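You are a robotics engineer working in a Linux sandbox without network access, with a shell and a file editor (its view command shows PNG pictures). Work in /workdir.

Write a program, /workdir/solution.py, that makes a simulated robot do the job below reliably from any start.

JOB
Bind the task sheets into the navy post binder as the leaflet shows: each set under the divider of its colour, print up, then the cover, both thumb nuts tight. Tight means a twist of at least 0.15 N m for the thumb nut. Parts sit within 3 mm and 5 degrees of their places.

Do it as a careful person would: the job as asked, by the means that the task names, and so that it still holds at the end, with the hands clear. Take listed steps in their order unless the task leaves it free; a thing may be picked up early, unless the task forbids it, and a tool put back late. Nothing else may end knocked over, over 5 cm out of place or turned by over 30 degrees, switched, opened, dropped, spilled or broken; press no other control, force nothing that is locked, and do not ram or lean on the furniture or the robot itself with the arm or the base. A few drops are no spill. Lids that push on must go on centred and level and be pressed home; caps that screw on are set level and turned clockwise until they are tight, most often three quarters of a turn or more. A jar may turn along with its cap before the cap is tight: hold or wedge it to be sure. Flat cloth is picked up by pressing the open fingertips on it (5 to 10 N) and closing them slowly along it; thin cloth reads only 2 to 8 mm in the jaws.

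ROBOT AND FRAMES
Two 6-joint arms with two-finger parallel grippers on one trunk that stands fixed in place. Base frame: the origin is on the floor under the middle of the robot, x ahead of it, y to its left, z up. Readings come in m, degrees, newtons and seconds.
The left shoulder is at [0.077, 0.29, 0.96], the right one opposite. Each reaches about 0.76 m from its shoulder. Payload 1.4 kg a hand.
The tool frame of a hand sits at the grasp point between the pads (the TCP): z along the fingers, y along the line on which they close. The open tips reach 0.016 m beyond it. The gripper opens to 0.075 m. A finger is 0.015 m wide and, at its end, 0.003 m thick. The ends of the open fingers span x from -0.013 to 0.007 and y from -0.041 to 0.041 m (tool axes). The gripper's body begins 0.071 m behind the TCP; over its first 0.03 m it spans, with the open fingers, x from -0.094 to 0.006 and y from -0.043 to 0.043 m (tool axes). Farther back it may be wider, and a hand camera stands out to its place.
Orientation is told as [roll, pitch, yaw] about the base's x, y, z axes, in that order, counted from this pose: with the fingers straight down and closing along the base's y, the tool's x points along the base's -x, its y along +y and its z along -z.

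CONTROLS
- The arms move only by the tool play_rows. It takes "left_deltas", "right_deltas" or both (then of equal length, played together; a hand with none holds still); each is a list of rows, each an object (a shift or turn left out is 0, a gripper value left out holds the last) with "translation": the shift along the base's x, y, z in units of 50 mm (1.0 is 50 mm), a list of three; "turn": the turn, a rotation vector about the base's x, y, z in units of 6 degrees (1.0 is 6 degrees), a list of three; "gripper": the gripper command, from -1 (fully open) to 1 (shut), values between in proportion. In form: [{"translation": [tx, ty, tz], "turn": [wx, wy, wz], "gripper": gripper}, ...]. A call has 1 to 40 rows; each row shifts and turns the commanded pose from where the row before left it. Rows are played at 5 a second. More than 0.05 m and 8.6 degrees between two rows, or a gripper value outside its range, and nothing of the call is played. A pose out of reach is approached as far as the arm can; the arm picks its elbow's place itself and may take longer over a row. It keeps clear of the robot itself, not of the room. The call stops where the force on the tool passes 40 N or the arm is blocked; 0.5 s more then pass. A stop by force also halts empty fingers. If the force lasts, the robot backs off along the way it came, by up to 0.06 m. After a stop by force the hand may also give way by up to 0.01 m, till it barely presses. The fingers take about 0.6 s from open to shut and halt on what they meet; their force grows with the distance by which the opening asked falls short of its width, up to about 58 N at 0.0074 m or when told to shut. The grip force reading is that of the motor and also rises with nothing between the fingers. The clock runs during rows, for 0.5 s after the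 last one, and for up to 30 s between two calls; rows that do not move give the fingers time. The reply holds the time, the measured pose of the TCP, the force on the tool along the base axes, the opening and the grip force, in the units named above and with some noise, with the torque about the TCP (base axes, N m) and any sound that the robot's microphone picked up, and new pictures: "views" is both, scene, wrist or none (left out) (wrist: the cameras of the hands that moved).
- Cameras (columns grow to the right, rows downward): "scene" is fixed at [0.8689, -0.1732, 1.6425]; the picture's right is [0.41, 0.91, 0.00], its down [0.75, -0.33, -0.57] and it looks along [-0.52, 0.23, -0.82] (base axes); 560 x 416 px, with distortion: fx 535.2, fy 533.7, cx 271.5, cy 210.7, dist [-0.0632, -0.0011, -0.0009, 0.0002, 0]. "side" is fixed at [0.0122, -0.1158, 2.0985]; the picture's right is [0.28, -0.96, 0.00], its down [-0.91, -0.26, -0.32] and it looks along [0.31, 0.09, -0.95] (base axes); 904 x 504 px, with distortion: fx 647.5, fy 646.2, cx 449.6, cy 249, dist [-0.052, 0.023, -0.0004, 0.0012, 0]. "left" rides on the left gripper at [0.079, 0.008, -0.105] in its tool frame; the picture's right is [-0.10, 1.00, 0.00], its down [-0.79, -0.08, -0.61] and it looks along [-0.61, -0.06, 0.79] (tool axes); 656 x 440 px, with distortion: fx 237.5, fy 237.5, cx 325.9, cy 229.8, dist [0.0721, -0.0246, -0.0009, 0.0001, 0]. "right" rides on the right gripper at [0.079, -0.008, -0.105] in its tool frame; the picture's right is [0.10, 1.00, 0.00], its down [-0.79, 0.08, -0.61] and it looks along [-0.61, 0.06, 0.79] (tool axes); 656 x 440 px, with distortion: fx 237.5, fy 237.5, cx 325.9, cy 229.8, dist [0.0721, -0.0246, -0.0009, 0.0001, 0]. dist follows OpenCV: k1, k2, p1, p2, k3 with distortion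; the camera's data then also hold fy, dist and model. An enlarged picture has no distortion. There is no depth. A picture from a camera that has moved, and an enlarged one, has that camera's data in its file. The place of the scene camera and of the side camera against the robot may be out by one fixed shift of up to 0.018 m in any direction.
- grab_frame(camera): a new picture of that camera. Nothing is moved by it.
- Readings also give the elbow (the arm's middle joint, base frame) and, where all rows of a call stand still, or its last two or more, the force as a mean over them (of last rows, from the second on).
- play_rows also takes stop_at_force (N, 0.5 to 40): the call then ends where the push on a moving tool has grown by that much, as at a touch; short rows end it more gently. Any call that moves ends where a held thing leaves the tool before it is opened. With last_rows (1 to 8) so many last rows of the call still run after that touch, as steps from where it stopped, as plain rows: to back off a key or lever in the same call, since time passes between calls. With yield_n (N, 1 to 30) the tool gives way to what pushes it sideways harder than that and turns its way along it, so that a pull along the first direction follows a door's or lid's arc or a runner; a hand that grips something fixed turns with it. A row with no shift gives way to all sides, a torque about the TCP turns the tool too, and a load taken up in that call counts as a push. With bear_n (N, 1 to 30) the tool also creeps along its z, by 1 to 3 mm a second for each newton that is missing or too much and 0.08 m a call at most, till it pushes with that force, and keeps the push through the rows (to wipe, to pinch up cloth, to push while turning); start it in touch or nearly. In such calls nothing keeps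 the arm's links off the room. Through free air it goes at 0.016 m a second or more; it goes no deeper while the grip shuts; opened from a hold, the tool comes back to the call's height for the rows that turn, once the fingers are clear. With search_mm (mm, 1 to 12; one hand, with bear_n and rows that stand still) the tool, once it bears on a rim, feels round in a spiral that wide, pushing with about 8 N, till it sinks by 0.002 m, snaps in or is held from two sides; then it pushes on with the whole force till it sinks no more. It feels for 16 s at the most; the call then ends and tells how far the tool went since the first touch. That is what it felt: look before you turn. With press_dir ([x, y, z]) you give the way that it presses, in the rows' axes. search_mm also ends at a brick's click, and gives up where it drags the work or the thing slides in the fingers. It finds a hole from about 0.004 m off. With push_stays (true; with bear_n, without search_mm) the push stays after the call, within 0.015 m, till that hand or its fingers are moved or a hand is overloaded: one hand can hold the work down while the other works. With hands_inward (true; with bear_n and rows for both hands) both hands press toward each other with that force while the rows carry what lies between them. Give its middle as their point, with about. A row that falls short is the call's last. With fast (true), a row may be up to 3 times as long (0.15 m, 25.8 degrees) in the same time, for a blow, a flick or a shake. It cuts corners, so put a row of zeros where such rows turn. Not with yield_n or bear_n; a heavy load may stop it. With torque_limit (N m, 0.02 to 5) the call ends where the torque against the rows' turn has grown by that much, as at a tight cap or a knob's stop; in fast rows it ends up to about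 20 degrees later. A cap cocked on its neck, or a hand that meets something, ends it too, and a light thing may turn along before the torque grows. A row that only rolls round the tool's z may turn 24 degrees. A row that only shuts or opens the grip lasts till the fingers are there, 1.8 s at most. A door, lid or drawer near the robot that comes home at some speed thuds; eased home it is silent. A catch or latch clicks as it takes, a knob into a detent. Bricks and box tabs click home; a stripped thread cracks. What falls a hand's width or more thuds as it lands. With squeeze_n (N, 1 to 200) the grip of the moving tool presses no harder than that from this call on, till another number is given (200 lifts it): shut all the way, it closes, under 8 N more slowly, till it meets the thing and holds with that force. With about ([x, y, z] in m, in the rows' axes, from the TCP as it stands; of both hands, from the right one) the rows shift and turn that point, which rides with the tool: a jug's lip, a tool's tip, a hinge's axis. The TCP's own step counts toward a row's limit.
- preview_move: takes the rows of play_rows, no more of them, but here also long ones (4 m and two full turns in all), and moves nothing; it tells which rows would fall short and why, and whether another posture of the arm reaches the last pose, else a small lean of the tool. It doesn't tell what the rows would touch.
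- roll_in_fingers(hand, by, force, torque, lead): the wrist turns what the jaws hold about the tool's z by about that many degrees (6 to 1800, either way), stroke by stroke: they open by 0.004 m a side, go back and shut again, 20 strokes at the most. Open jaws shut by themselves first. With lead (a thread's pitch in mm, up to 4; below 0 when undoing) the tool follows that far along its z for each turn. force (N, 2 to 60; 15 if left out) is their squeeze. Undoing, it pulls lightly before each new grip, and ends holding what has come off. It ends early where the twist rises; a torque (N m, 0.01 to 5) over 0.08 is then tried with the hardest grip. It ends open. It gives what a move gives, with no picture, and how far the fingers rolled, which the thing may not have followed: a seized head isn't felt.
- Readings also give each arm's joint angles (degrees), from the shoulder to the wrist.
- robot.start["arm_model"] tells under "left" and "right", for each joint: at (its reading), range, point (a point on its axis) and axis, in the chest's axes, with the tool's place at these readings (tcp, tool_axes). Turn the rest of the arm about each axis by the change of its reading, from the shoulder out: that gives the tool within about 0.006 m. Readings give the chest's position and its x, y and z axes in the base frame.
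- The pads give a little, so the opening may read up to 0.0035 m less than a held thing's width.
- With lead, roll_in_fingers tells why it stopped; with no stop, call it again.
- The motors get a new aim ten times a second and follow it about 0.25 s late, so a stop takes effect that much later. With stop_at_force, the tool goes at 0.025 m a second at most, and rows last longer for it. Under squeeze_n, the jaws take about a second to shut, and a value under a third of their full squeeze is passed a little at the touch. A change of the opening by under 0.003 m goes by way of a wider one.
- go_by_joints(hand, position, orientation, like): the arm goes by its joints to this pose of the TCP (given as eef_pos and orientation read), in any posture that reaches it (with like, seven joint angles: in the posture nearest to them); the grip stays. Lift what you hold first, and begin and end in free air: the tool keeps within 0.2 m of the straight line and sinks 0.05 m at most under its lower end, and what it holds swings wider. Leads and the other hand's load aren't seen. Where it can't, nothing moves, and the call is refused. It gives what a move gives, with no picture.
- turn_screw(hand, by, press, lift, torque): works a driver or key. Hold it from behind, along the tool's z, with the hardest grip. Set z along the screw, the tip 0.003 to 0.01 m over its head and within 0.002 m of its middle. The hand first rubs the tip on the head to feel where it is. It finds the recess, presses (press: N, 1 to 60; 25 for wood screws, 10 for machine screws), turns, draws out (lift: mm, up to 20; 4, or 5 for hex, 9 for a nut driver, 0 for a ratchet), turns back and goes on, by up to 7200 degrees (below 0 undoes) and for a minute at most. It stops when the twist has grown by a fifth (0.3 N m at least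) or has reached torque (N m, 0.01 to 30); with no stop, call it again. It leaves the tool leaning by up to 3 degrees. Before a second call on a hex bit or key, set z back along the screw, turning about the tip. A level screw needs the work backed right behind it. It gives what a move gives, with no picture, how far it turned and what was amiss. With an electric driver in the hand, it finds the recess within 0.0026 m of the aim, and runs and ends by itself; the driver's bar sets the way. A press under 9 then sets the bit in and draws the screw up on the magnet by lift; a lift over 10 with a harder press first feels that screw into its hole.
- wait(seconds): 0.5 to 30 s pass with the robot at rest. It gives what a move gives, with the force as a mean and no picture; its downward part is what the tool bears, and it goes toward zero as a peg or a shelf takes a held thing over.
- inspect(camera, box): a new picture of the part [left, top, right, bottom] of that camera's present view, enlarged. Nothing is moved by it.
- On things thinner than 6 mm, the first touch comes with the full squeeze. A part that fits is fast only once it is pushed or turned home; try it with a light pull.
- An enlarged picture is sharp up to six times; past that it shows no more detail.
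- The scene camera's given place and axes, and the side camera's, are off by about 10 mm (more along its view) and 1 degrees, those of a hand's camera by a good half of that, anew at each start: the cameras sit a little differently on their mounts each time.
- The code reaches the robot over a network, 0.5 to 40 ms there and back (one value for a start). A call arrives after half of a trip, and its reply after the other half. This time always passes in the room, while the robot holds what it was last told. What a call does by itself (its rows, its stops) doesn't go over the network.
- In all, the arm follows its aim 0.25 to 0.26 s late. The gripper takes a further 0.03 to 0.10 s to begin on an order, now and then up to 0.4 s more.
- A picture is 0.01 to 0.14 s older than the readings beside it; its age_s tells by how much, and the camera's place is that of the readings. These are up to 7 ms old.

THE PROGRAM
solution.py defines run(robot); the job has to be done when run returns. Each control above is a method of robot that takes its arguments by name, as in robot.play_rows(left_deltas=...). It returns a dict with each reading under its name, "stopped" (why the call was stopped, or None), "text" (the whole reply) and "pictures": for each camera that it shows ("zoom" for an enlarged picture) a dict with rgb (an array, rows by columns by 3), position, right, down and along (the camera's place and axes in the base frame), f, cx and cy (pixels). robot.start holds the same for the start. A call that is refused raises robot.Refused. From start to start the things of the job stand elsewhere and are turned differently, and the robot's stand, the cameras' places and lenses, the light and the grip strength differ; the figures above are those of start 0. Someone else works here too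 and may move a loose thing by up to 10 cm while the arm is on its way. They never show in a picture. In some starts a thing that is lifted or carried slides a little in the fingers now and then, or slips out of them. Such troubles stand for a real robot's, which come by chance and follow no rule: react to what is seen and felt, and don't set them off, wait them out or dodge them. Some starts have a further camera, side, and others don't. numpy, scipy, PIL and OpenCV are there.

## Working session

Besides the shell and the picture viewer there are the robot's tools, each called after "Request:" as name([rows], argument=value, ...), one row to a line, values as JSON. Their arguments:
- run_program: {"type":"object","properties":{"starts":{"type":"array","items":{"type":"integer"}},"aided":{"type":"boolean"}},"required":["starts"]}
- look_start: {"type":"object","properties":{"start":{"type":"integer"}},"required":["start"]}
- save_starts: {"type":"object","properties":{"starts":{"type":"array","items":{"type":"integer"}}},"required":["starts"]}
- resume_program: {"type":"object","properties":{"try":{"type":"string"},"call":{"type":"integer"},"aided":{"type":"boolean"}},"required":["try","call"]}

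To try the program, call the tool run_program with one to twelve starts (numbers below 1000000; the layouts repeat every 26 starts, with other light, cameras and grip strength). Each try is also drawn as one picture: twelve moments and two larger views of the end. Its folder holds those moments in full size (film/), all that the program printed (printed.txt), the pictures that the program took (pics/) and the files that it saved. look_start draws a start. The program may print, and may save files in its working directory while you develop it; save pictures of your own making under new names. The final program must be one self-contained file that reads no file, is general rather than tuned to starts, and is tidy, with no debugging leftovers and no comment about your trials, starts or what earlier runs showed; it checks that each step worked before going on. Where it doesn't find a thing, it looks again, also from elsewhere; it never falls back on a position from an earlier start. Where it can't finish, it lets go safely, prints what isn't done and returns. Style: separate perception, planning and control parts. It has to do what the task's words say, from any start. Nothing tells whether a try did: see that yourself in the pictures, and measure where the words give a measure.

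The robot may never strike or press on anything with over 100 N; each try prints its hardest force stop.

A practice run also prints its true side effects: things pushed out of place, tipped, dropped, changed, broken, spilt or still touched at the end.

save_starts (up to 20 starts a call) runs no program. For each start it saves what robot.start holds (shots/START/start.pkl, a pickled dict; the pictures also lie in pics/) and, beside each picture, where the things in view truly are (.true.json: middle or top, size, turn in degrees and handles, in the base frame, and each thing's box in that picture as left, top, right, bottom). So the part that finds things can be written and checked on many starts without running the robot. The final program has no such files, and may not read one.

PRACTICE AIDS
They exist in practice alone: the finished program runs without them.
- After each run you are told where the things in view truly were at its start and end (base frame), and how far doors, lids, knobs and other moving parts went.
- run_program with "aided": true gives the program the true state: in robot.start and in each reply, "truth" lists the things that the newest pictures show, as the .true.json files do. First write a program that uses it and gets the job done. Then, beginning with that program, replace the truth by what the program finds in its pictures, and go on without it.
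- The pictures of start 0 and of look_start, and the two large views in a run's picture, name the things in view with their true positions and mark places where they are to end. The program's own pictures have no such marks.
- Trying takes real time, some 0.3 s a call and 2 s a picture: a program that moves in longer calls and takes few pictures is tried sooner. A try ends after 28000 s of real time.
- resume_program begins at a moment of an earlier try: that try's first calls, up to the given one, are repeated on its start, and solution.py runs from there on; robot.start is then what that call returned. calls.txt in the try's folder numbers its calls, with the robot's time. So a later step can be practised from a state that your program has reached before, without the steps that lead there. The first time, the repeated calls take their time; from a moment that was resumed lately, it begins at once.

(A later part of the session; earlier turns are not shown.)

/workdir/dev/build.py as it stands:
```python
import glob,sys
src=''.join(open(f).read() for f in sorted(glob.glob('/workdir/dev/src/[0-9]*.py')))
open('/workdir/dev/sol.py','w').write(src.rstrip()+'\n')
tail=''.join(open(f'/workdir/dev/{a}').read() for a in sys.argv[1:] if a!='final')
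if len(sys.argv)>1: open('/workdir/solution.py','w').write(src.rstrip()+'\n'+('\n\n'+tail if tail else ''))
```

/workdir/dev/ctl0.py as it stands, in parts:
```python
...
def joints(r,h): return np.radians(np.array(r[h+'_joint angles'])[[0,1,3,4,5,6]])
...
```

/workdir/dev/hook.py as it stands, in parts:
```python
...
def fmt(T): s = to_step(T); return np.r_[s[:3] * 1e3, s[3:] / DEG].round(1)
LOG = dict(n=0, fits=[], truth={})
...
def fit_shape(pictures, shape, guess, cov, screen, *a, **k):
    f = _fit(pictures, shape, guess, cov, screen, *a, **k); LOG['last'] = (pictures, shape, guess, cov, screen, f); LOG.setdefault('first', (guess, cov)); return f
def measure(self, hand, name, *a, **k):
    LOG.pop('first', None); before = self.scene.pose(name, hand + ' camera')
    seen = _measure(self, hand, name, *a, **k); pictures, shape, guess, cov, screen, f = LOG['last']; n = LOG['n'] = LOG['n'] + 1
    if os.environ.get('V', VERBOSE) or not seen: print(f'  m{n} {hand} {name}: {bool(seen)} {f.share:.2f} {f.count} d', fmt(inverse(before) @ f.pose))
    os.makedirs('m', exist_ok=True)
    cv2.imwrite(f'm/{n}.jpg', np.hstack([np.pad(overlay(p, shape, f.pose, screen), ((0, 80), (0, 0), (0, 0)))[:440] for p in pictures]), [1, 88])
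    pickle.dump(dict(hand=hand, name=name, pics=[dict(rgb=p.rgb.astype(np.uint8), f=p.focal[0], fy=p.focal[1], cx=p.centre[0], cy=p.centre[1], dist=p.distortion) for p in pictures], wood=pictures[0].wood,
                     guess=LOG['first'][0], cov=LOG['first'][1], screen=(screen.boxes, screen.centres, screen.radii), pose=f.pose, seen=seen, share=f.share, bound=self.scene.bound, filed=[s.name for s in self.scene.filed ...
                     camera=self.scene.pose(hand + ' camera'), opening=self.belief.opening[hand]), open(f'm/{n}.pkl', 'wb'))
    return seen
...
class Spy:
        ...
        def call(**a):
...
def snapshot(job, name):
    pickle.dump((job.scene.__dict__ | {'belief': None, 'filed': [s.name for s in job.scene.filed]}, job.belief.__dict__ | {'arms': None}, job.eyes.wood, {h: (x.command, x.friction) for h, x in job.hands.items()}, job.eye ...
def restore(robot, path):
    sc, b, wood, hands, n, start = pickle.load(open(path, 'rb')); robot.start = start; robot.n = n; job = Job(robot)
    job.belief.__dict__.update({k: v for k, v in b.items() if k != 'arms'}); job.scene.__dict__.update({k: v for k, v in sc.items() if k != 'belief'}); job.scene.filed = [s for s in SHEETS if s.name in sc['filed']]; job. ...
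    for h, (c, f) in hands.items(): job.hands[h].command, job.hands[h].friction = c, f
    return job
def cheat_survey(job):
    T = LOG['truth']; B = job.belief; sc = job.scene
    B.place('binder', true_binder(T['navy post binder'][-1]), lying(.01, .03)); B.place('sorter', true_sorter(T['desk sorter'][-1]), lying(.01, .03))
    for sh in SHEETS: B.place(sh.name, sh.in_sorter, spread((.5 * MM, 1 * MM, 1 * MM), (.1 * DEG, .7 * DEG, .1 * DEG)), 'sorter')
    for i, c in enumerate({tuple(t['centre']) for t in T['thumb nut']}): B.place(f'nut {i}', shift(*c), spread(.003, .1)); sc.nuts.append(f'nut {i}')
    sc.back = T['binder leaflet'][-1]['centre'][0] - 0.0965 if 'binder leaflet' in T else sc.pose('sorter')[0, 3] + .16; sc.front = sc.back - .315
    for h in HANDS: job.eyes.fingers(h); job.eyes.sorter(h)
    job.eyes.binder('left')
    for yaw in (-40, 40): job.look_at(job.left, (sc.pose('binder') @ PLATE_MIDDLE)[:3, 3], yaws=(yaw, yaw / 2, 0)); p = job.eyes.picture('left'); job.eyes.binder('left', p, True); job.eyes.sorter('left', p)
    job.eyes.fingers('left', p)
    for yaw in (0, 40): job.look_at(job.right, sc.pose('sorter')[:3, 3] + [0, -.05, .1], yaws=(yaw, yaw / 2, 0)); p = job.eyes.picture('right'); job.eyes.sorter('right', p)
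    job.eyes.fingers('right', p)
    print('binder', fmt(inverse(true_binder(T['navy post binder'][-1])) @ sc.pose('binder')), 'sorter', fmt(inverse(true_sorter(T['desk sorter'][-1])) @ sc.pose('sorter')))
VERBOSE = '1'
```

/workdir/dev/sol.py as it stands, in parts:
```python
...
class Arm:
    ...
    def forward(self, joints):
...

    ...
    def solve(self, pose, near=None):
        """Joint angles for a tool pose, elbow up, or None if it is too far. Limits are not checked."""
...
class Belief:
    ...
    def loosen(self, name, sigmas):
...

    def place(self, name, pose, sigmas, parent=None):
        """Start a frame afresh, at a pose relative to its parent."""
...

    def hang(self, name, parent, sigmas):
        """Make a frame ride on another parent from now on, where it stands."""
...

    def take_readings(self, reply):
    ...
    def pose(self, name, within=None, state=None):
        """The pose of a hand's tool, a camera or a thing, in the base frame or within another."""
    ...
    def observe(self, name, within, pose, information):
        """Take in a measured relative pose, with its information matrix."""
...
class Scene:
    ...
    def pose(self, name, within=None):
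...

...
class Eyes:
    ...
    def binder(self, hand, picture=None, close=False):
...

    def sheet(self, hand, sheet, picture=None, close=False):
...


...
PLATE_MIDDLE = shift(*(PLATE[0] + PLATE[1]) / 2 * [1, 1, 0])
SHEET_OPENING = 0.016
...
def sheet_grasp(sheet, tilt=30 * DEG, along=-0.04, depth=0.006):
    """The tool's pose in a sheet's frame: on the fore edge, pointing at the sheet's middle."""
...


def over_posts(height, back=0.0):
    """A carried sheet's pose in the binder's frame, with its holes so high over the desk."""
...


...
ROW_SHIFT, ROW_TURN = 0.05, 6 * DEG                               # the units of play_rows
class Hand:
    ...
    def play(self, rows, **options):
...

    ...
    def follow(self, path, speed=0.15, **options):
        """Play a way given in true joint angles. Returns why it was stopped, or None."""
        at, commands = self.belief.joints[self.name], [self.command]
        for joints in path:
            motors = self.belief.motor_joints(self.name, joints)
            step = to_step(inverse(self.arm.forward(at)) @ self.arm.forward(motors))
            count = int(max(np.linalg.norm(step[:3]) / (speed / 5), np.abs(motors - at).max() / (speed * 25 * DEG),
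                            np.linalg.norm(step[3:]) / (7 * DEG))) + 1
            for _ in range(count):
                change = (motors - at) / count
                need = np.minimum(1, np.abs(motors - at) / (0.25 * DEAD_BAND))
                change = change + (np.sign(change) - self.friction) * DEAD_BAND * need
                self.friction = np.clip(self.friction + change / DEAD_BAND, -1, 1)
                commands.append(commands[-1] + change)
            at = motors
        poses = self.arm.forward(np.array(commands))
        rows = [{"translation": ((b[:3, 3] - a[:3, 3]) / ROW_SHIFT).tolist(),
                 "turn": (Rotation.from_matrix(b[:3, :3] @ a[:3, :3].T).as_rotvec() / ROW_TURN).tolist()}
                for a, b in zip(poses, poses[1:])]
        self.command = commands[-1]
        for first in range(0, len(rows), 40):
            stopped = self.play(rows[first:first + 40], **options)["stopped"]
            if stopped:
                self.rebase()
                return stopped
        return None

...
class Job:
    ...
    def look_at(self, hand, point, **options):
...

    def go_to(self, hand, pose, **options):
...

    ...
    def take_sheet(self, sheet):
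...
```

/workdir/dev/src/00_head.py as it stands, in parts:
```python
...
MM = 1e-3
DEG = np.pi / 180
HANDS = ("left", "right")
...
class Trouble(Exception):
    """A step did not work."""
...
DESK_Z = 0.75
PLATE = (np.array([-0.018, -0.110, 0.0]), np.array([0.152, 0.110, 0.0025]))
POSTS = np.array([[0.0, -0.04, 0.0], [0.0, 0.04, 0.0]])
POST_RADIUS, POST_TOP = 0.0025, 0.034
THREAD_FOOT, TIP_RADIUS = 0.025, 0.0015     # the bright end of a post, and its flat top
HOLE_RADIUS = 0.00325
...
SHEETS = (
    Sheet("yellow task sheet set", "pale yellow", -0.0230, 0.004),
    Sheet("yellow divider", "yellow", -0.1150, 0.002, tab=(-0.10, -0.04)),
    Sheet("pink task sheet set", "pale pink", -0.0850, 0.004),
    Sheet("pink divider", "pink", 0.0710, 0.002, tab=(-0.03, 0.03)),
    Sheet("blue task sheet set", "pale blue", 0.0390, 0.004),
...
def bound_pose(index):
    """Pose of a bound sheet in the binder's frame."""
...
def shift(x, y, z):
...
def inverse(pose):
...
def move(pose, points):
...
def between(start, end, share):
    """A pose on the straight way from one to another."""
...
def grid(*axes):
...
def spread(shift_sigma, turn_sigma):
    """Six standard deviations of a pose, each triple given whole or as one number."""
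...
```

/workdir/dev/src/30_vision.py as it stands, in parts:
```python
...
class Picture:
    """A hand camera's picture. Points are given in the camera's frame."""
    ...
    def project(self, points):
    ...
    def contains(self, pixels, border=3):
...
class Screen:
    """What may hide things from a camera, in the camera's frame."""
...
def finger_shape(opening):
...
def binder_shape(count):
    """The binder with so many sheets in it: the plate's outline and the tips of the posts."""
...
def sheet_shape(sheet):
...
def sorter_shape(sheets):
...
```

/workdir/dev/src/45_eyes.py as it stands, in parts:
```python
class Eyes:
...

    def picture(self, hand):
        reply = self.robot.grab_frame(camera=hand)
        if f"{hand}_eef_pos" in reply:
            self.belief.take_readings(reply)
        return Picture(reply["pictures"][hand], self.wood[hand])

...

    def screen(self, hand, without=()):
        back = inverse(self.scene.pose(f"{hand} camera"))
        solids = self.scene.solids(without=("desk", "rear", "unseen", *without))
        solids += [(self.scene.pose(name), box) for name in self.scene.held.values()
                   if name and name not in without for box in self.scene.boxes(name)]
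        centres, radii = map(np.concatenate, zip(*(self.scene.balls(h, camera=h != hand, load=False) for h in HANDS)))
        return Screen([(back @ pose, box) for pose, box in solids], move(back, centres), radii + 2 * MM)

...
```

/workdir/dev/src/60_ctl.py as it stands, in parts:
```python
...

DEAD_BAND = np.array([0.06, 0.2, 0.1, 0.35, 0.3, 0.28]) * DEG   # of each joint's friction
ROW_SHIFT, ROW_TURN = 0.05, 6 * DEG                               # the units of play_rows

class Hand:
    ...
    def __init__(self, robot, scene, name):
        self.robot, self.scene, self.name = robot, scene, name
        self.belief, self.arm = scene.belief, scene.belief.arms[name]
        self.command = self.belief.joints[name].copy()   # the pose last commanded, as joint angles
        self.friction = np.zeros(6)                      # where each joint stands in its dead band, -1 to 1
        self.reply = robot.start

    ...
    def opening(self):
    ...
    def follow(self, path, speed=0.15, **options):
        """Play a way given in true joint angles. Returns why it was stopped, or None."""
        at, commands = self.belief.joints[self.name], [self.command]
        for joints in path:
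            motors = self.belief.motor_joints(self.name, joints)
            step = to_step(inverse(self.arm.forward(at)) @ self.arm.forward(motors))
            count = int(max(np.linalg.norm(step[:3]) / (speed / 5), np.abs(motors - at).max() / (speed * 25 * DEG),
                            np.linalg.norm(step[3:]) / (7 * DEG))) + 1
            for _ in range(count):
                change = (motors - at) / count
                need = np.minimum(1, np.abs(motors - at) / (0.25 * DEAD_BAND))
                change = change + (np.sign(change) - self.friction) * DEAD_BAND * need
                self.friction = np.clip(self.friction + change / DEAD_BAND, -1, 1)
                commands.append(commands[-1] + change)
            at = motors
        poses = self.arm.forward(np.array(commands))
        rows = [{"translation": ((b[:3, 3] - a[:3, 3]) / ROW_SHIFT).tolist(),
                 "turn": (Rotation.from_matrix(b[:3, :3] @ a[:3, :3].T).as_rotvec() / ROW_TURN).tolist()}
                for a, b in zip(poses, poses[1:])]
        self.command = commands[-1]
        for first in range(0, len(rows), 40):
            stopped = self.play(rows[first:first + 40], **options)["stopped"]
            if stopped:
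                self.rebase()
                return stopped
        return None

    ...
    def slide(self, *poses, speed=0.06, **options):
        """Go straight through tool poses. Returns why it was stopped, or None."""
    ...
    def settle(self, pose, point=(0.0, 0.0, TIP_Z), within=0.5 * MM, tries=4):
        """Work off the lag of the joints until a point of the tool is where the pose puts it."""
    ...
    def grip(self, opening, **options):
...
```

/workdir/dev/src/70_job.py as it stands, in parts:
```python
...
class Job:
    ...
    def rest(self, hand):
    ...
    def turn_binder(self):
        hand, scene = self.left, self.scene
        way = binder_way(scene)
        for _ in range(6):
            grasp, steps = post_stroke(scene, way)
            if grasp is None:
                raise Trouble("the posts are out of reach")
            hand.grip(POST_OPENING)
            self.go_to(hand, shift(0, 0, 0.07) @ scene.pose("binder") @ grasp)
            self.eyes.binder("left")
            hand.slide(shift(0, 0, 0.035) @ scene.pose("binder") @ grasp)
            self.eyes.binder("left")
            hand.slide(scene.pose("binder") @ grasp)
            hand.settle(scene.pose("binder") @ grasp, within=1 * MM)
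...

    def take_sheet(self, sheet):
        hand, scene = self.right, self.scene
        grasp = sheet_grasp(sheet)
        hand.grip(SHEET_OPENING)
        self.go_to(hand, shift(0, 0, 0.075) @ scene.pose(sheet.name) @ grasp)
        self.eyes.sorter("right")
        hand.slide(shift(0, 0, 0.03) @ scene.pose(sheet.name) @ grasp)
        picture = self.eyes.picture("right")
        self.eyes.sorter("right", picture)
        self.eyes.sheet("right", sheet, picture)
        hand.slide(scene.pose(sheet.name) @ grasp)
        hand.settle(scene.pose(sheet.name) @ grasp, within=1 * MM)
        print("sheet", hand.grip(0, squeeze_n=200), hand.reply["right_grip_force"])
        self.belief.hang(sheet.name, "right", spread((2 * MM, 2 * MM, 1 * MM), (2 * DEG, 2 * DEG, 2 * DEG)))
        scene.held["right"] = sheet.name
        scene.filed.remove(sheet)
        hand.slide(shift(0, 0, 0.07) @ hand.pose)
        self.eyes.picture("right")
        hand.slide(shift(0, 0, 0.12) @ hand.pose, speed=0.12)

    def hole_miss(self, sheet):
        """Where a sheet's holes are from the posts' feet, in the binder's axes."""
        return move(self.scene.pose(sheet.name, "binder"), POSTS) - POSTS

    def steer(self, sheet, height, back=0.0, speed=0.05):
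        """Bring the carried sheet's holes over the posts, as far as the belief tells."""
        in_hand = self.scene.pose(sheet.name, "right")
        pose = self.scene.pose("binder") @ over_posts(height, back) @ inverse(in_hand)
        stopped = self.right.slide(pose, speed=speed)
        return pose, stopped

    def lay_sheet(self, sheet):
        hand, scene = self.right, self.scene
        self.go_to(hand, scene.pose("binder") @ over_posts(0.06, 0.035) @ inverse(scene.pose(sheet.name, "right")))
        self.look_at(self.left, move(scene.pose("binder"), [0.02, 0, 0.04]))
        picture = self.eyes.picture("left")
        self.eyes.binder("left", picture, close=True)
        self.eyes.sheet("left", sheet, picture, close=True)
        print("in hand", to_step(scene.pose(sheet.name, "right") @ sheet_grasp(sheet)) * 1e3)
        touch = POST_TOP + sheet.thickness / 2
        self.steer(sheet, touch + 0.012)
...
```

View /workdir/out/a.jpg

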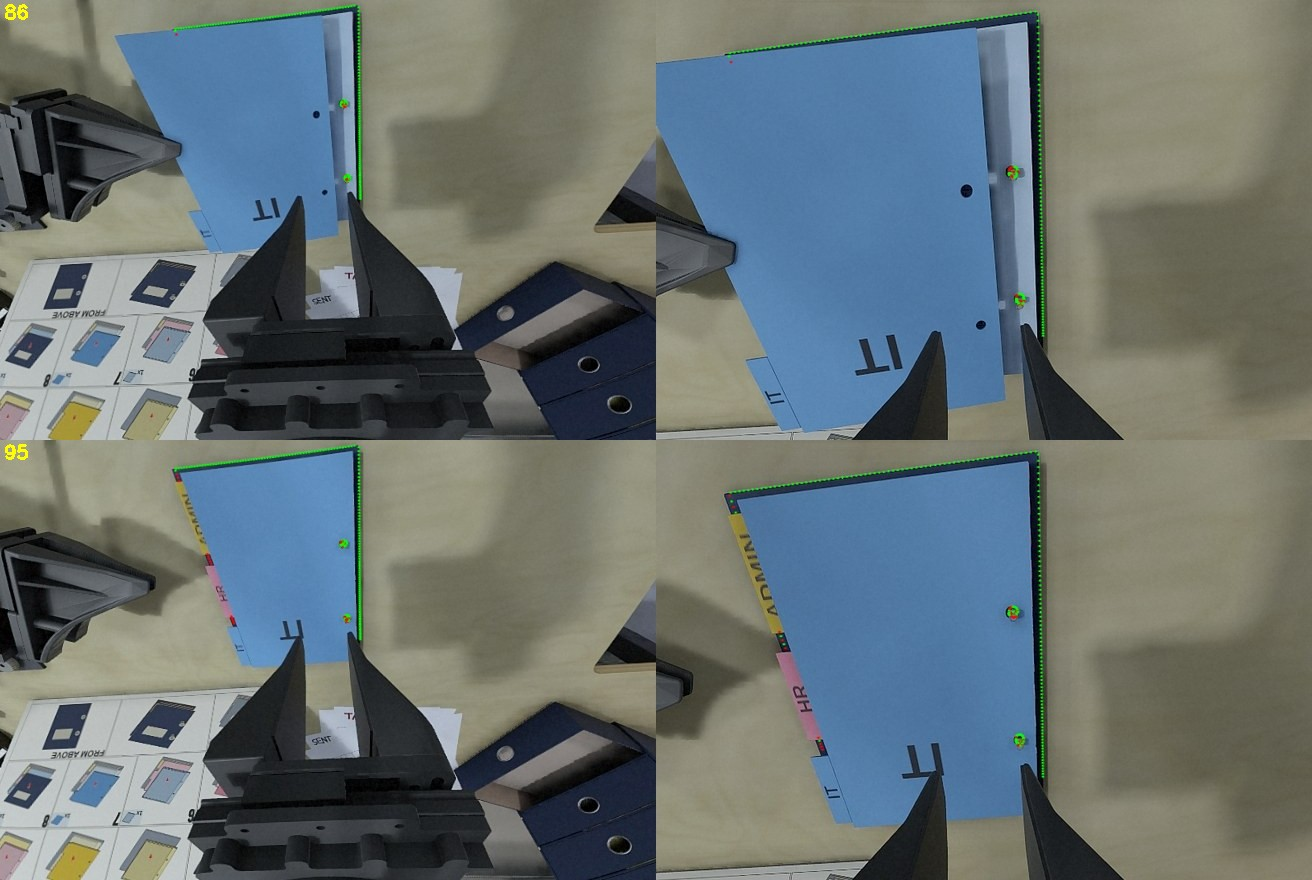

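```bash
cd /workdir; cat > dev/e2.py <<'E'
def raw(hand, target, rows):
    cs = np.linspace(hand.command, target, rows + 1); P = hand.arm.forward(cs); hand.command = np.array(target)
    hand.play([{"translation": ((b[:3, 3] - a[:3, 3]) / ROW_SHIFT).tolist(), "turn": (Rotation.from_matrix(b[:3, :3] @ a[:3, :3].T).as_rotvec() / ROW_TURN).tolist()} for a, b in zip(P, P[1:])])
def run(robot):
    global VERBOSE; VERBOSE = ''
    job = restore(Spy(robot), '/workdir/runs/009_start2/turned.snap'); sc = job.scene; sh = SHEETS[0]; hand = job.right
    sc.belief.take_readings(robot.start)
    job.look_at(job.left, move(sc.pose("binder"), [0.02, 0, 0.04]), distance=0.3); job.eyes.binder('left', close=True)
    job.take_sheet(sh); t = time.process_time()
    job.go_to(hand, sc.pose("binder") @ over_posts(0.06, 0.0) @ inverse(sc.pose(sh.name, "right"))); print('route', time.process_time() - t)
    job.eyes.sheet('left', sh, close=True); print('in hand', fmt(sc.pose(sh.name, 'right') @ sheet_grasp(sh)))
    snapshot(job, 'staged')
    G = sc.pose(sh.name, 'right'); c0 = hand.command.copy(); H0 = (hand.arm.forward(c0) @ G)[:3, 3]; data = []
    up = hand.arm.solve(shift(0, 0, .012) @ hand.arm.forward(c0), c0) - c0; print('up', up / DEG)
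    J = np.array([((hand.arm.forward(c0 + e * DEG) @ G)[:3, 3] - H0) * 1e3 for e in np.eye(6)]); print('mm per deg', J.T)
    def rep(tag, cam=False):
        m = sc.belief.joints['right']; o = ''
        if cam: job.eyes.sheet('left', sh, close=True); o = fmt(inverse(sc.pose('binder')) @ sc.pose('left camera') @ LOG['last'][-1].pose)[:3]
        print(tag, (m - hand.command) / DEG, ((hand.arm.forward(m) @ G)[:3, 3] - H0) * 1e3, o)
    D = up + np.array([1, 0, 0, 0, 1.2, 1.2]) * DEG
    for rows in (1, 4, 12):
        for i in range(4): raw(hand, c0 + D, 2); raw(hand, c0, rows); rep(f'r{rows}', rows == 4)
    for i in range(2): hand.call('wait', seconds=3); rep('wait')
    for i in range(4): raw(hand, c0 - up * (i + 1) / 6, 1); rep('down', True)
    for j in range(5):
        raw(hand, c0 + D, 2); raw(hand, c0, 4); m0 = sc.belief.joints['right'].copy(); o = []
        for k in (1, 2, 3, 4, 5, 6, 5, 4, 3, 2, 1, 0):
            raw(hand, c0 + np.eye(6)[j] * k * [.08, .15, .15, .25, .25][j] * DEG, 1); o.append((sc.belief.joints['right'] - m0)[j] / DEG)
        print('joint', j, np.array(o))
E
python3 dev/build.py hook.py e2.py
```

```text
(no output)
```

Request:
resume_program(try="009_start2", call=36)

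```text
start 2: the program ran to its end; ended at 184 s after 132 calls; force stops 0; side effects: binder admin set is still touched; picture: runs/010_start2/film.png
truly, at the start (base frame, m): navy post binder middle [0.424, 0.223, 0.767], turned 160.0 degrees; yellow task sheet set middle [0.413, -0.12, 0.83], turned -75.0 degrees; yellow divider middle [0.414, -0.212, 0.837], turned 90.0 degrees; pink task sheet set middle [0.413, -0.182, 0.83], turned -75.0 degrees; pink divider middle [0.413, -0.026, 0.837], turned 90.0 degrees; blue task sheet set middle [0.413, -0.058, 0.83], turned -75.0 degrees; blue divider middle [0.413, -0.15, 0.837], turned 90.0 degrees; navy binder cover middle [0.413, -0.089, 0.841], turned -76.0 degrees; thumb nut middle [0.497, 0.005, 0.763], turned -168.0 degrees; thumb nut middle [0.345, -0.268, 0.757], turned 48.0 degrees; desk sorter middle [0.413, -0.097, 0.776], turned -90.0 degrees; binder leaflet middle [0.672, 0.172, 0.883], turned -90.0 degrees; highlighter cap middle [0.559, -0.361, 0.759], turned 178.0 degrees; glue stick cap middle [0.59, -0.14, 0.831], turned -90.0 degrees; highlighter middle [0.562, -0.313, 0.759], turned 177.0 degrees; glue stick middle [0.59, -0.14, 0.793], turned -90.0 degrees
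truly, at the end (base frame, m): navy post binder middle [0.418, 0.419, 0.767], turned -89.0 degrees; yellow task sheet set middle [0.414, 0.426, 0.803], turned -85.0 degrees; yellow divider middle [0.414, -0.212, 0.837], turned 90.0 degrees; pink task sheet set middle [0.413, -0.182, 0.83], turned -73.0 degrees; pink divider middle [0.413, -0.026, 0.837], turned 90.0 degrees; blue task sheet set middle [0.413, -0.058, 0.83], turned -73.0 degrees; blue divider middle [0.413, -0.15, 0.837], turned 90.0 degrees; navy binder cover middle [0.413, -0.089, 0.841], turned -74.0 degrees; thumb nut middle [0.497, 0.005, 0.763], turned -168.0 degrees; thumb nut middle [0.345, -0.268, 0.757], turned 48.0 degrees; binder leaflet middle [0.672, 0.172, 0.883], turned -90.0 degrees
truly, parts that move: stapler arm turns from 0 (shut) to 9 (open) degrees: -0 at the start, -0 to -0 on the way, -0 at the end
sheet 0.004 60.4
route 0.4436888659999998
in hand [-8.3 -0.2  1.5 -0.4  3.7  0.5]
snap staged call 52
up [ 0.   -2.07  1.35  0.72  0.   -0.  ]
mm per deg [[-13.88  -1.04  -1.38  -0.2    5.17  -0.02]
 [  5.94  -1.92  -2.56  -0.37  -1.44   0.08]
 [  0.   -14.68 -10.13  -6.5   -0.05   1.3 ]]
r1 [ 0.05 -0.07  0.26  1.72  0.31  0.14] [  0.3   -1.39 -12.61] 
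r1 [-0.02 -0.04  0.24  1.61  0.23  0.14] [  0.9   -1.66 -12.18] 
r1 [ 0.11  0.41 -0.26  1.66  0.27  0.04] [ -0.51  -0.51 -14.13] 
r1 [ 0.1   0.46 -0.47  1.62  0.25  0.04] [ -0.22  -0.06 -12.47] 
r4 [ 0.2  -0.25  0.8   1.36  0.57  0.06] [ -0.96  -1.76 -13.26] [ -3.5 -11.1  48.6]
r4 [ 0.08 -0.05  0.74  1.12  0.24  0.14] [ -1.13  -2.1  -13.88] [ -3.  -11.1  47.7]
r4 [ 0.11 -0.3   0.92  1.29  0.48  0.06] [ -0.26  -2.36 -13.26] [ -2.6 -10.6  48.6]
r4 [ 0.33 -0.42  1.    1.33  0.71 -0.02] [ -2.14  -1.37 -12.71] [ -3.7 -12.4  49.2]
r12 [-0.01 -0.02  0.05  1.39  0.23  0.03] [ 0.99 -0.99 -9.12] 
r12 [ 0.13 -0.36  1.24  0.93  0.68  0.27] [  0.16  -3.05 -13.03] 
r12 [-0.06 -0.26  0.73  1.34  0.19  0.23] [  0.78  -2.55 -12.03] 
r12 [-0.15 -0.47  1.28  1.3   0.21  0.24] [  1.62  -4.18 -14.21] 
wait [-0.15 -0.47  1.28  1.3   0.21  0.24] [  1.62  -4.18 -14.21] 
wait [-0.23 -0.36  1.23  1.24  0.14  0.23] [  2.22  -4.58 -14.91] 
down [-0.23 -0.71  1.45  1.36  0.14  0.23] [  2.22  -4.58 -14.91] [-0.5 -7.8 46.8]
down [-0.2  -0.3   1.15  1.37  0.17  0.24] [  2.02  -4.5  -19.74] [-0.5 -8.  42.1]
down [-0.22 -0.39  1.04  1.46  0.15  0.23] [  2.32  -4.18 -20.01] [-0.8 -7.7 41.8]
down [-0.21 -0.35  0.79  1.57  0.15  0.23] [  2.51  -3.66 -20.79] [-1.2 -7.4 40.7]
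joint 0 [ 0.    0.11  0.14  0.23  0.23  0.23  0.29  0.22  0.22  0.09 -0.01 -0.12]
joint 1 [0.44 0.6  0.97 1.12 1.38 1.68 1.68 1.65 1.65 1.2  1.15 0.79]
joint 2 [-0.33 -0.26 -0.28  0.2   0.21  0.57  0.57  0.08  0.08 -0.24 -0.6  -0.75]
joint 3 [-0.13 -0.13  0.42  0.42  0.74  0.79  0.76  0.76  0.56  0.56  0.47  0.47]
joint 4 [ 0.06  0.09  0.09  0.43  0.43  0.6   0.55  0.55  0.59  0.23 -0.09 -0.32]
```

```bash
cd /workdir; cat > dev/e2.py <<'E'
def run(robot):
    p0 = np.array(robot.start['right_eef_pos']) if 'right_eef_pos' in robot.start else None
    def go(rows, **k): return robot.play_rows(right_deltas=[{'translation': list(np.array(t) / 50), 'turn': [0, 0, 0]} for t in rows], **k)
    r = robot.wait(seconds=1); p0 = np.array(r['right_eef_pos']); o0 = np.array(r['right_orientation'])
    def series(tag, f, n):
        out = []
        for i in range(n): r = f(i); out.append(np.r_[(np.array(r['right_eef_pos']) - p0) * 1e3, np.array(r['right_orientation']) - o0])
        print(tag); print(np.array(out).T.round(1))
    series('wait', lambda i: robot.wait(seconds=1), 8)
    series('zero1', lambda i: go([[0, 0, 0]]), 10)
    series('zero10', lambda i: go([[0, 0, 0]] * 10), 8)
    series('x+.3', lambda i: go([[.3, 0, 0]]), 14)
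    series('x-.3', lambda i: go([[-.3, 0, 0]]), 14)
    series('updown', lambda i: go([[0, 0, 5]] * 2 + [[0, 0, -5]] * 2), 12)
    series('updown+still', lambda i: go([[0, 0, 5]] * 2 + [[0, 0, -5]] * 2 + [[0, 0, 0]] * 3), 8)
    series('y+.3', lambda i: go([[0, .3, 0]]), 12)
    print(r['text'])
E
python3 dev/build.py hook.py e2.py
```

```text
(no output)
```

Request:
resume_program(try="010_start2", call=52)

```text
start 2: the program ran to its end; ended at 186 s after 87 calls; force stops 0; side effects: binder admin set is still touched; picture: runs/011_start2/film.png
truly, at the start (base frame, m): navy post binder middle [0.424, 0.223, 0.767], turned 160.0 degrees; yellow task sheet set middle [0.413, -0.12, 0.83], turned -75.0 degrees; yellow divider middle [0.414, -0.212, 0.837], turned 90.0 degrees; pink task sheet set middle [0.413, -0.182, 0.83], turned -75.0 degrees; pink divider middle [0.413, -0.026, 0.837], turned 90.0 degrees; blue task sheet set middle [0.413, -0.058, 0.83], turned -75.0 degrees; blue divider middle [0.413, -0.15, 0.837], turned 90.0 degrees; navy binder cover middle [0.413, -0.089, 0.841], turned -76.0 degrees; thumb nut middle [0.497, 0.005, 0.763], turned -168.0 degrees; thumb nut middle [0.345, -0.268, 0.757], turned 48.0 degrees; desk sorter middle [0.413, -0.097, 0.776], turned -90.0 degrees; binder leaflet middle [0.672, 0.172, 0.883], turned -90.0 degrees; highlighter cap middle [0.559, -0.361, 0.759], turned 178.0 degrees; glue stick cap middle [0.59, -0.14, 0.831], turned -90.0 degrees; highlighter middle [0.562, -0.313, 0.759], turned 177.0 degrees; glue stick middle [0.59, -0.14, 0.793], turned -90.0 degrees
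truly, at the end (base frame, m): navy post binder middle [0.418, 0.419, 0.767], turned -89.0 degrees; yellow task sheet set middle [0.416, 0.429, 0.811], turned -86.0 degrees; yellow divider middle [0.414, -0.212, 0.837], turned 90.0 degrees; pink task sheet set middle [0.413, -0.182, 0.83], turned -73.0 degrees; pink divider middle [0.413, -0.026, 0.837], turned 90.0 degrees; blue task sheet set middle [0.413, -0.058, 0.83], turned -73.0 degrees; blue divider middle [0.413, -0.15, 0.837], turned 90.0 degrees; navy binder cover middle [0.413, -0.089, 0.841], turned -74.0 degrees; thumb nut middle [0.497, 0.005, 0.763], turned -168.0 degrees; thumb nut middle [0.345, -0.268, 0.757], turned 48.0 degrees; binder leaflet middle [0.672, 0.172, 0.883], turned -90.0 degrees
  1.4 -0.4  1. ]
 [ 0.   0.   0.   0.1  0.2  0.2  0.2  0.2  0.2  0.3  0.5  0.6  0.3  0.5]
 [ 0.1  0.1  0.1  0.1  0.1  0.1  0.1  0.1  0.1  0.1  0.1  0.1  0.1  0.1]
 [ 0.1  0.   0.   0.   0.   0.   0.   0.   0.   0.   0.   0.   0.   0. ]]
x-.3
[[ 4.2  3.6  3.6  3.6  3.6  2.2  2.1  2.1  1.7  1.8  1.9  1.3  0.8  0.8]
 [-1.7 -1.1 -0.7 -0.7 -0.7 -0.6 -0.6 -0.6 -1.1 -2.4 -2.5 -1.  -1.9 -1.9]
 [ 0.7  0.5  0.9  1.   1.   0.8  0.7  0.6 -1.  -3.5 -3.8 -1.5 -3.4 -3.4]
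 [ 0.5  0.4  0.6  0.6  0.6  0.5  0.5  0.5  0.3  0.  -0.1  0.2  0.   0. ]
 [ 0.1  0.1  0.1  0.1  0.1  0.1  0.1  0.1  0.1  0.1  0.1  0.1  0.1  0.1]
 [ 0.   0.1  0.1  0.1  0.1  0.2  0.2  0.2  0.2  0.2  0.2  0.2  0.3  0.3]]
updown
[[ 0.9  1.  -0.2 -0.8 -1.1 -0.5  0.7 -0.8 -0.8 -0.8  0.1 -0.9]
 [-0.8 -1.  -1.7 -2.5 -1.9 -0.2 -0.2 -0.4 -0.7 -0.8 -1.5 -1.2]
 [ 2.2  1.8  0.  -1.1  0.3  0.6  0.4  0.1  0.3  1.7  0.2  1.2]
 [ 0.4  0.5  0.2  0.2  0.3  0.5  0.5  0.1  0.3  0.3  0.3  0.3]
 [ 0.1  0.1  0.1  0.1  0.1  0.1  0.1  0.1  0.1  0.1  0.1  0.1]
 [ 0.3  0.2  0.3  0.3  0.3  0.3  0.3  0.4  0.4  0.3  0.3  0.3]]
updown+still
[[-0.1  1.1  0.7  0.8  0.2 -0.9 -0.9 -0.8]
 [-0.4 -1.7 -2.7 -1.  -1.7 -1.2 -1.4 -0.6]
 [ 2.2  0.4  1.1  2.7  0.3 -0.3  1.6  1.3]
 [ 0.6  0.3  0.2  0.7  0.2  0.3  0.3  0.2]
 [ 0.1  0.1  0.1  0.1  0.1  0.1  0.1  0.1]
 [ 0.3  0.2  0.2  0.2  0.3  0.3  0.4  0.4]]
y+.3
[[-0.8 -1.2 -0.9 -0.9 -0.9 -0.9 -0.9 -0.9 -1.  -0.5 -0.5 -0.5]
 [-0.6 -0.3  0.8  0.8  0.9  0.9  0.9  0.9  0.9  2.3  2.4  2.4]
 [ 1.3  1.   2.4  2.4  2.4  2.4  2.4  2.4  2.4  2.8  2.8  2.8]
 [ 0.2  0.3  0.6  0.6  0.6  0.6  0.6  0.6  0.6  0.8  0.8  0.8]
 [ 0.1  0.1  0.1  0.1  0.1  0.1  0.1  0.1  0.1  0.1  0.1  0.2]
 [ 0.4  0.4  0.4  0.4  0.4  0.4  0.4  0.4  0.4  0.4  0.4  0.4]]
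clock: 86.6
left_eef_pos: [0.3903, 0.469, 0.9664]
left_orientation: [0.5, 0.0, -0.8]
left_ft_force: [-1.9, 0.0, 0.3]
left_mean force: [-1.03, -0.52, 0.2]
left_wrist_torque: [-0.02, -0.02, 0.0]
left_opening: 0.026
left_grip_force: 0.1
left_joint angles: [-24.0, 31.6, 0.0, 67.3, 80.9, 90.5, -24.8]
left_elbow: [0.2039, 0.3639, 1.1849]
right_eef_pos: [0.3696, 0.3615, 0.8405]
right_orientation: [85.1, -4.3, -29.0]
right_ft_force: [-4.6, -6.7, 3.4]
right_mean force: [-4.21, -7.87, 3.09]
right_wrist_torque: [-0.15, 0.07, 0.0]
right_opening: 0.004
right_grip_force: 59.6
right_joint angles: [61.7, 80.2, 0.0, 57.5, -42.8, 91.1, 85.8]
right_elbow: [0.1931, -0.053, 1.0051]
chest position: [-0.0001, -0.0002, 0.9601]
chest axes: [[1.0, 0.0, 0.0], [0.0, 1.0, 0.0], [0.0, 0.0, 1.0]]
```

```bash
cd /workdir; grep -A3 -E "^(wait|zero1|zero10|x\+)" runs/011_start2/printed.txt | cut -c1-120
```

```text
wait
[[ 0.   0.   0.1  0.1  0.1  0.1  0.1  0.1]
 [ 0.   0.   0.   0.1  0.1  0.1  0.1  0.1]
 [ 0.   0.1  0.   0.   0.   0.   0.  -0.1]
--
zero1
[[ 0.1  0.1  0.   0.   0.   0.   0.   0.   0.   0. ]
 [ 0.1  0.1  0.1  0.1  0.1  0.1  0.1  0.1  0.1  0.1]
 [-0.1 -0.1 -0.1 -0.1 -0.2 -0.2 -0.2 -0.2 -0.2 -0.3]
--
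zero10
[[ 0.   0.   0.   0.  -0.1 -0.1 -0.1 -0.2]
 [ 0.1  0.1  0.1  0.1  0.4  0.4  0.4  0.4]
 [-0.3 -0.4 -0.4 -0.5 -0.6 -0.6 -0.6 -0.7]
--
x+.3
[[-0.6  0.2  0.5  1.4  1.4  1.4  2.1  2.1  2.2  3.1  3.1  3.2  3.5  4.4]
 [-0.4 -0.5 -0.6 -0.7 -0.6 -0.6 -1.4 -1.3 -1.2 -1.7 -0.8 -0.7 -1.6 -1.6]
 [-1.5 -1.6 -1.4 -0.9 -0.6 -0.6 -0.8 -0.7 -0.7 -0.1  0.9  1.4 -0.4  1. ]
```

```bash
cd /workdir/dev/src; python3 - <<'E'
s=open('00_head.py').read()
s=s.replace("0.110, 0.0025])","0.110, 0.0033])").replace("0.0025, 0.034\n","0.0025, 0.0344\n").replace("= 0.025, 0.0015","= 0.0254, 0.0015")
for k in ("-0.0230","-0.0850","0.0390"): s=s.replace(f"{k}, 0.004)",f"{k}, 0.0045)")
open('00_head.py','w').write(s)

s=open('60_ctl.py').read()
s=s.replace('''DEAD_BAND = np.array([0.06, 0.2, 0.1, 0.35, 0.3, 0.28]) * DEG   # of each joint's friction
ROW_SHIFT, ROW_TURN = 0.05, 6 * DEG                               # the units of play_rows''','''ROW_SHIFT, ROW_TURN = 0.05, 6 * DEG     # the units of play_rows''')
s=s.replace('''        self.friction = np.zeros(6)                      # where each joint stands in its dead band, -1 to 1
''','')
a=s.index("            for _ in range(count):\n                change"); b=s.index("            at = motors")
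s=s[:a]+"            commands += list(commands[-1] + np.outer(np.arange(1, count + 1) / count, motors - at))\n"+s[b:]
s=s.replace('"""Play a way given in true joint angles. Returns why it was stopped, or None."""','"""Play a way in true joint angles, keeping the command\'s present lead. Returns why it stopped, or None."""')
open('60_ctl.py','w').write(s)

s=open('45_eyes.py').read()
a=s.index("    def picture(self"); b=s.index("    def screen(")
s=s[:a]+'''    def look(self, hand, *details):
        """A picture, followed by an enlargement for each set of points in the base frame that is in view."""
        reply = self.robot.grab_frame(camera=hand)
        if f"{hand}_eef_pos" in reply:
            self.belief.take_readings(reply)
        wide = Picture(reply["pictures"][hand], self.wood[hand])
        pictures = [wide]
        for points in details:
            seen = move(inverse(self.scene.pose(f"{hand} camera")), points)
            pixels = wide.project(seen)
            middle, half = (pixels.max(0) + pixels.min(0)) / 2, (pixels.max(0) - pixels.min(0)) / 2
            half = wide.size / 2 * np.clip((2 * half / wide.size).max(), 1 / 6, 0.8)
            if seen[:, 2].min() > 0.02 and wide.contains(middle, 0):
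                middle = np.clip(middle, half, wide.size - half)
                box = np.rint(np.r_[middle - half, middle + half]).astype(int).tolist()
                pictures.append(Picture(self.robot.inspect(camera=hand, box=box)["pictures"]["zoom"], self.wood[hand]))
        return pictures

'''+s[b:]
a=s.index("    def measure(self")
s=s[:a]+'''    def measure(self, hand, name, shape, pictures, without=(), share=0.6, count=40):
        """Fit a thing where it is expected, and tell if it is there."""
        camera = f"{hand} camera"
        guess, doubt = self.scene.pose(name, camera), 2 * self.belief.doubt(name, camera)
        screen = Screen([], np.zeros((0, 3)), np.zeros(0)) if name == hand else self.screen(hand, (name, *without))
        fit = fit_shape(pictures[:1], shape, guess, doubt, screen)
        if len(pictures) > 1:
            if fit.share >= share and fit.count >= count:
                guess, doubt = fit.pose, np.linalg.inv(np.linalg.inv(doubt) + fit.information / 16)
            fit = fit_shape(pictures, shape, guess, doubt, screen)
        seen = fit.share >= share and fit.count >= count
        if seen:
            self.belief.observe(name, camera, fit.pose, fit.information)
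        return seen

    def fingers(self, hand):
        """Learn from the open fingers how the camera sits on its hand."""
        tips = move(self.scene.pose(hand), grid([-0.025, 0.015], [-0.055, 0.055], [-0.015, 0.025]))
        return self.measure(hand, hand, finger_shape(self.belief.opening[hand]), self.look(hand, tips), share=0.75)

    def sorter(self, hand, pictures):
        sheets = self.scene.filed
        return self.measure(hand, "sorter", sorter_shape(sheets), pictures, [s.name for s in sheets], 0.55, 100)

    def binder(self, hand, pictures):
        return self.measure(hand, "binder", binder_shape(self.scene.bound), pictures, count=80)

    def sheet(self, hand, sheet, pictures, without=()):
        return self.measure(hand, sheet.name, sheet_shape(sheet), pictures, without, count=80)

    def round_posts(self, back=0.0):
        """The region to enlarge for the posts' tips and the holes of a sheet that is held so far back."""
        return move(self.scene.pose("binder"), grid([-0.022, 0.02 + back], [-0.052, 0.052], [0.02, 0.045 + back / 2]))


'''
open('45_eyes.py','w').write(s)

s=open('70_job.py').read()
s=s.replace('self.eyes.binder("left")','self.eyes.binder("left", self.eyes.look("left"))')
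a=s.index("    def take_sheet(")
s=s[:a]+'''    def take_sheet(self, sheet):
        hand, scene = self.right, self.scene
        grasp = sheet_grasp(sheet)
        hand.grip(SHEET_OPENING)
        self.go_to(hand, shift(0, 0, 0.055) @ scene.pose(sheet.name) @ grasp)
        pictures = self.eyes.look("right")
        self.eyes.sorter("right", pictures)
        self.eyes.sheet("right", sheet, pictures)
        hand.slide(shift(0, 0, 0.03) @ scene.pose(sheet.name) @ grasp)
        hand.slide(scene.pose(sheet.name) @ grasp)
        hand.settle(scene.pose(sheet.name) @ grasp, within=1.5 * MM)
        hand.grip(0, squeeze_n=200)
        self.belief.hang(sheet.name, "right", spread((2 * MM, 2 * MM, 1 * MM), 2 * DEG))
        scene.held["right"] = sheet.name
        scene.filed.remove(sheet)
        stopped = hand.slide(shift(0, 0, 0.07) @ hand.pose) or hand.slide(shift(0, 0, 0.12) @ hand.pose, speed=0.12)
        if stopped:
            raise Trouble(stopped)

    def hole_miss(self, sheet):
        """Where the lower rims of a sheet's holes are from the posts' tips, in the binder's axes."""
        holes = move(self.scene.pose(sheet.name, "binder"), POSTS - [0, 0, sheet.thickness / 2])
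        return holes - POSTS - [0, 0, POST_TOP]

    def steer(self, sheet, height, gain=1.0):
        """Move the carried sheet's holes toward a place so high over the posts' tips."""
        aim = self.scene.pose("binder") @ over_posts(POST_TOP + sheet.thickness / 2 + height)
        stopped = self.right.slide(between(self.right.pose, aim @ self.scene.pose("right", sheet.name), gain))
        if stopped:
            raise Trouble(stopped)

    def thread(self, sheet):
        """Lower the carried sheet in small steps until both posts are through its holes."""
        for _ in range(6):
            self.steer(sheet, 0.010)
            self.belief.loosen(sheet.name, spread(0.7 * MM, 0.3 * DEG))
            self.eyes.sheet("left", sheet, self.eyes.look("left", self.eyes.round_posts()))
            pressed, trace = 0, []
            for _ in range(24):
                miss = self.hole_miss(sheet)
                aside, height = np.linalg.norm(miss[:, :2], axis=1).max(), miss[:, 2].mean()
                trace.append(f"{aside * 1e3:.1f}/{height * 1e3:.1f}")
                if height < -5.5 * MM or pressed > 9:
                    break
                sink = height > 4 * MM or aside < 0.9 * MM or height < -2 * MM
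                pressed += bool(sink and height < 1.5 * MM)
                self.steer(sheet, height - 3 * MM * sink, gain=0.75)
            self.belief.loosen(sheet.name, spread(0.7 * MM, 0.3 * DEG))
            self.eyes.sheet("left", sheet, self.eyes.look("left", self.eyes.round_posts()))
            print(" ".join(trace), self.hole_miss(sheet).ravel() * 1e3)
            if self.hole_miss(sheet)[:, 2].max() < -2.5 * MM:
                return
            self.right.slide(shift(0, 0, 0.012) @ self.right.pose)
        raise Trouble(f"the {sheet.name} does not go onto the posts")

    def lay_sheet(self, sheet):
        hand, scene = self.right, self.scene
        self.go_to(hand, scene.pose("binder") @ over_posts(0.065, 0.035) @ scene.pose("right", sheet.name))
        self.belief.loosen(sheet.name, spread((7 * MM, 7 * MM, 0.5 * MM), (1 * DEG, 1 * DEG, 5 * DEG)))
        pictures = self.eyes.look("left", self.eyes.round_posts(0.035))
        self.eyes.sheet("left", sheet, pictures)
        self.eyes.binder("left", pictures)
        print("in hand", fmt(scene.pose(sheet.name, "right") @ sheet_grasp(sheet)))
        self.thread(sheet)
        hand.grip(sheet.thickness + 0.008)
        away = scene.pose("binder")[:3, :3] @ [0.05, 0, 0.004]
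        hand.slide(shift(*away) @ hand.pose, speed=0.04)
        scene.held["right"] = None
        self.belief.place(sheet.name, bound_pose(scene.bound), spread((1 * MM, 1 * MM, 3 * MM), (1 * DEG, 2 * DEG, 1 * DEG)), "binder")
        self.belief.loosen("binder", spread((2 * MM, 2 * MM, 0), (0, 0, 1 * DEG)))
        hand.slide(shift(0, 0, 0.03) @ hand.pose)
        pictures = self.eyes.look("left", self.eyes.round_posts())
        scene.bound += 1
        self.eyes.binder("left", pictures)
        self.eyes.sheet("left", sheet, pictures, without=["binder"])
        print("lies", fmt(inverse(bound_pose(scene.bound - 1)) @ scene.pose(sheet.name, "binder")))


'''
open('70_job.py','w').write(s)

s=open('../hook.py').read()
a=s.index("    for h in HANDS: job.eyes.fingers(h)"); b=s.index("    print('binder', fmt")
s=s[:a]+'''    E = job.eyes
    for h in HANDS: E.fingers(h); p = E.look(h); E.sorter(h, p); h == 'left' and E.binder(h, p)
    for yaw in (-40, 40): job.look_at(job.left, (sc.pose('binder') @ PLATE_MIDDLE)[:3, 3], yaws=(yaw, yaw / 2, 0)); p = E.look('left', E.round_posts(.02)); E.binder('left', p); E.sorter('left', p[:1])
    E.fingers('left')
    for yaw in (0, 40): job.look_at(job.right, sc.pose('sorter')[:3, 3] + [0, -.05, .1], yaws=(yaw, yaw / 2, 0)); E.sorter('right', E.look('right'))
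    E.fingers('right')
'''+s[b:]
s=s.replace("(x.command, x.friction)","x.command").replace("for h, (c, f) in hands.items(): job.hands[h].command, job.hands[h].friction = c, f","for h, c in hands.items(): job.hands[h].command = c")
s=s.replace("if os.environ.get('V', VERBOSE) or not seen:","if VERBOSE or not seen:")
open('../hook.py','w').write(s)
E
cd ..; cat > e1.py <<'E'
def run(robot):
    global VERBOSE; VERBOSE = ''
    job = Job(Spy(robot)); sc = job.scene
    cheat_survey(job)
    job.rest(job.right)
    job.turn_binder()
    job.look_at(job.left, move(sc.pose("binder"), [0.02, 0.01, 0.03]), distance=0.3); job.eyes.binder('left', job.eyes.look('left', job.eyes.round_posts()))
    snapshot(job, 'turned')
    for sh in SHEETS:
        print('==', sh.name, LOG['n'], job.eyes.robot.n)
        try:
            job.take_sheet(sh)
            job.lay_sheet(sh)
        except Trouble as e:
            print('TROUBLE', e, job.right.reply['clock'], fmt(job.right.pose)); sc.held['right'] = None; job.right.grip(0.016)
            job.right.slide(shift(0, 0, 0.05) @ job.right.pose)
    job.rest(job.right)
    snapshot(job, 'filed')
E
cd ..; python3 dev/build.py hook.py e1.py
```

```text
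(no output)
```

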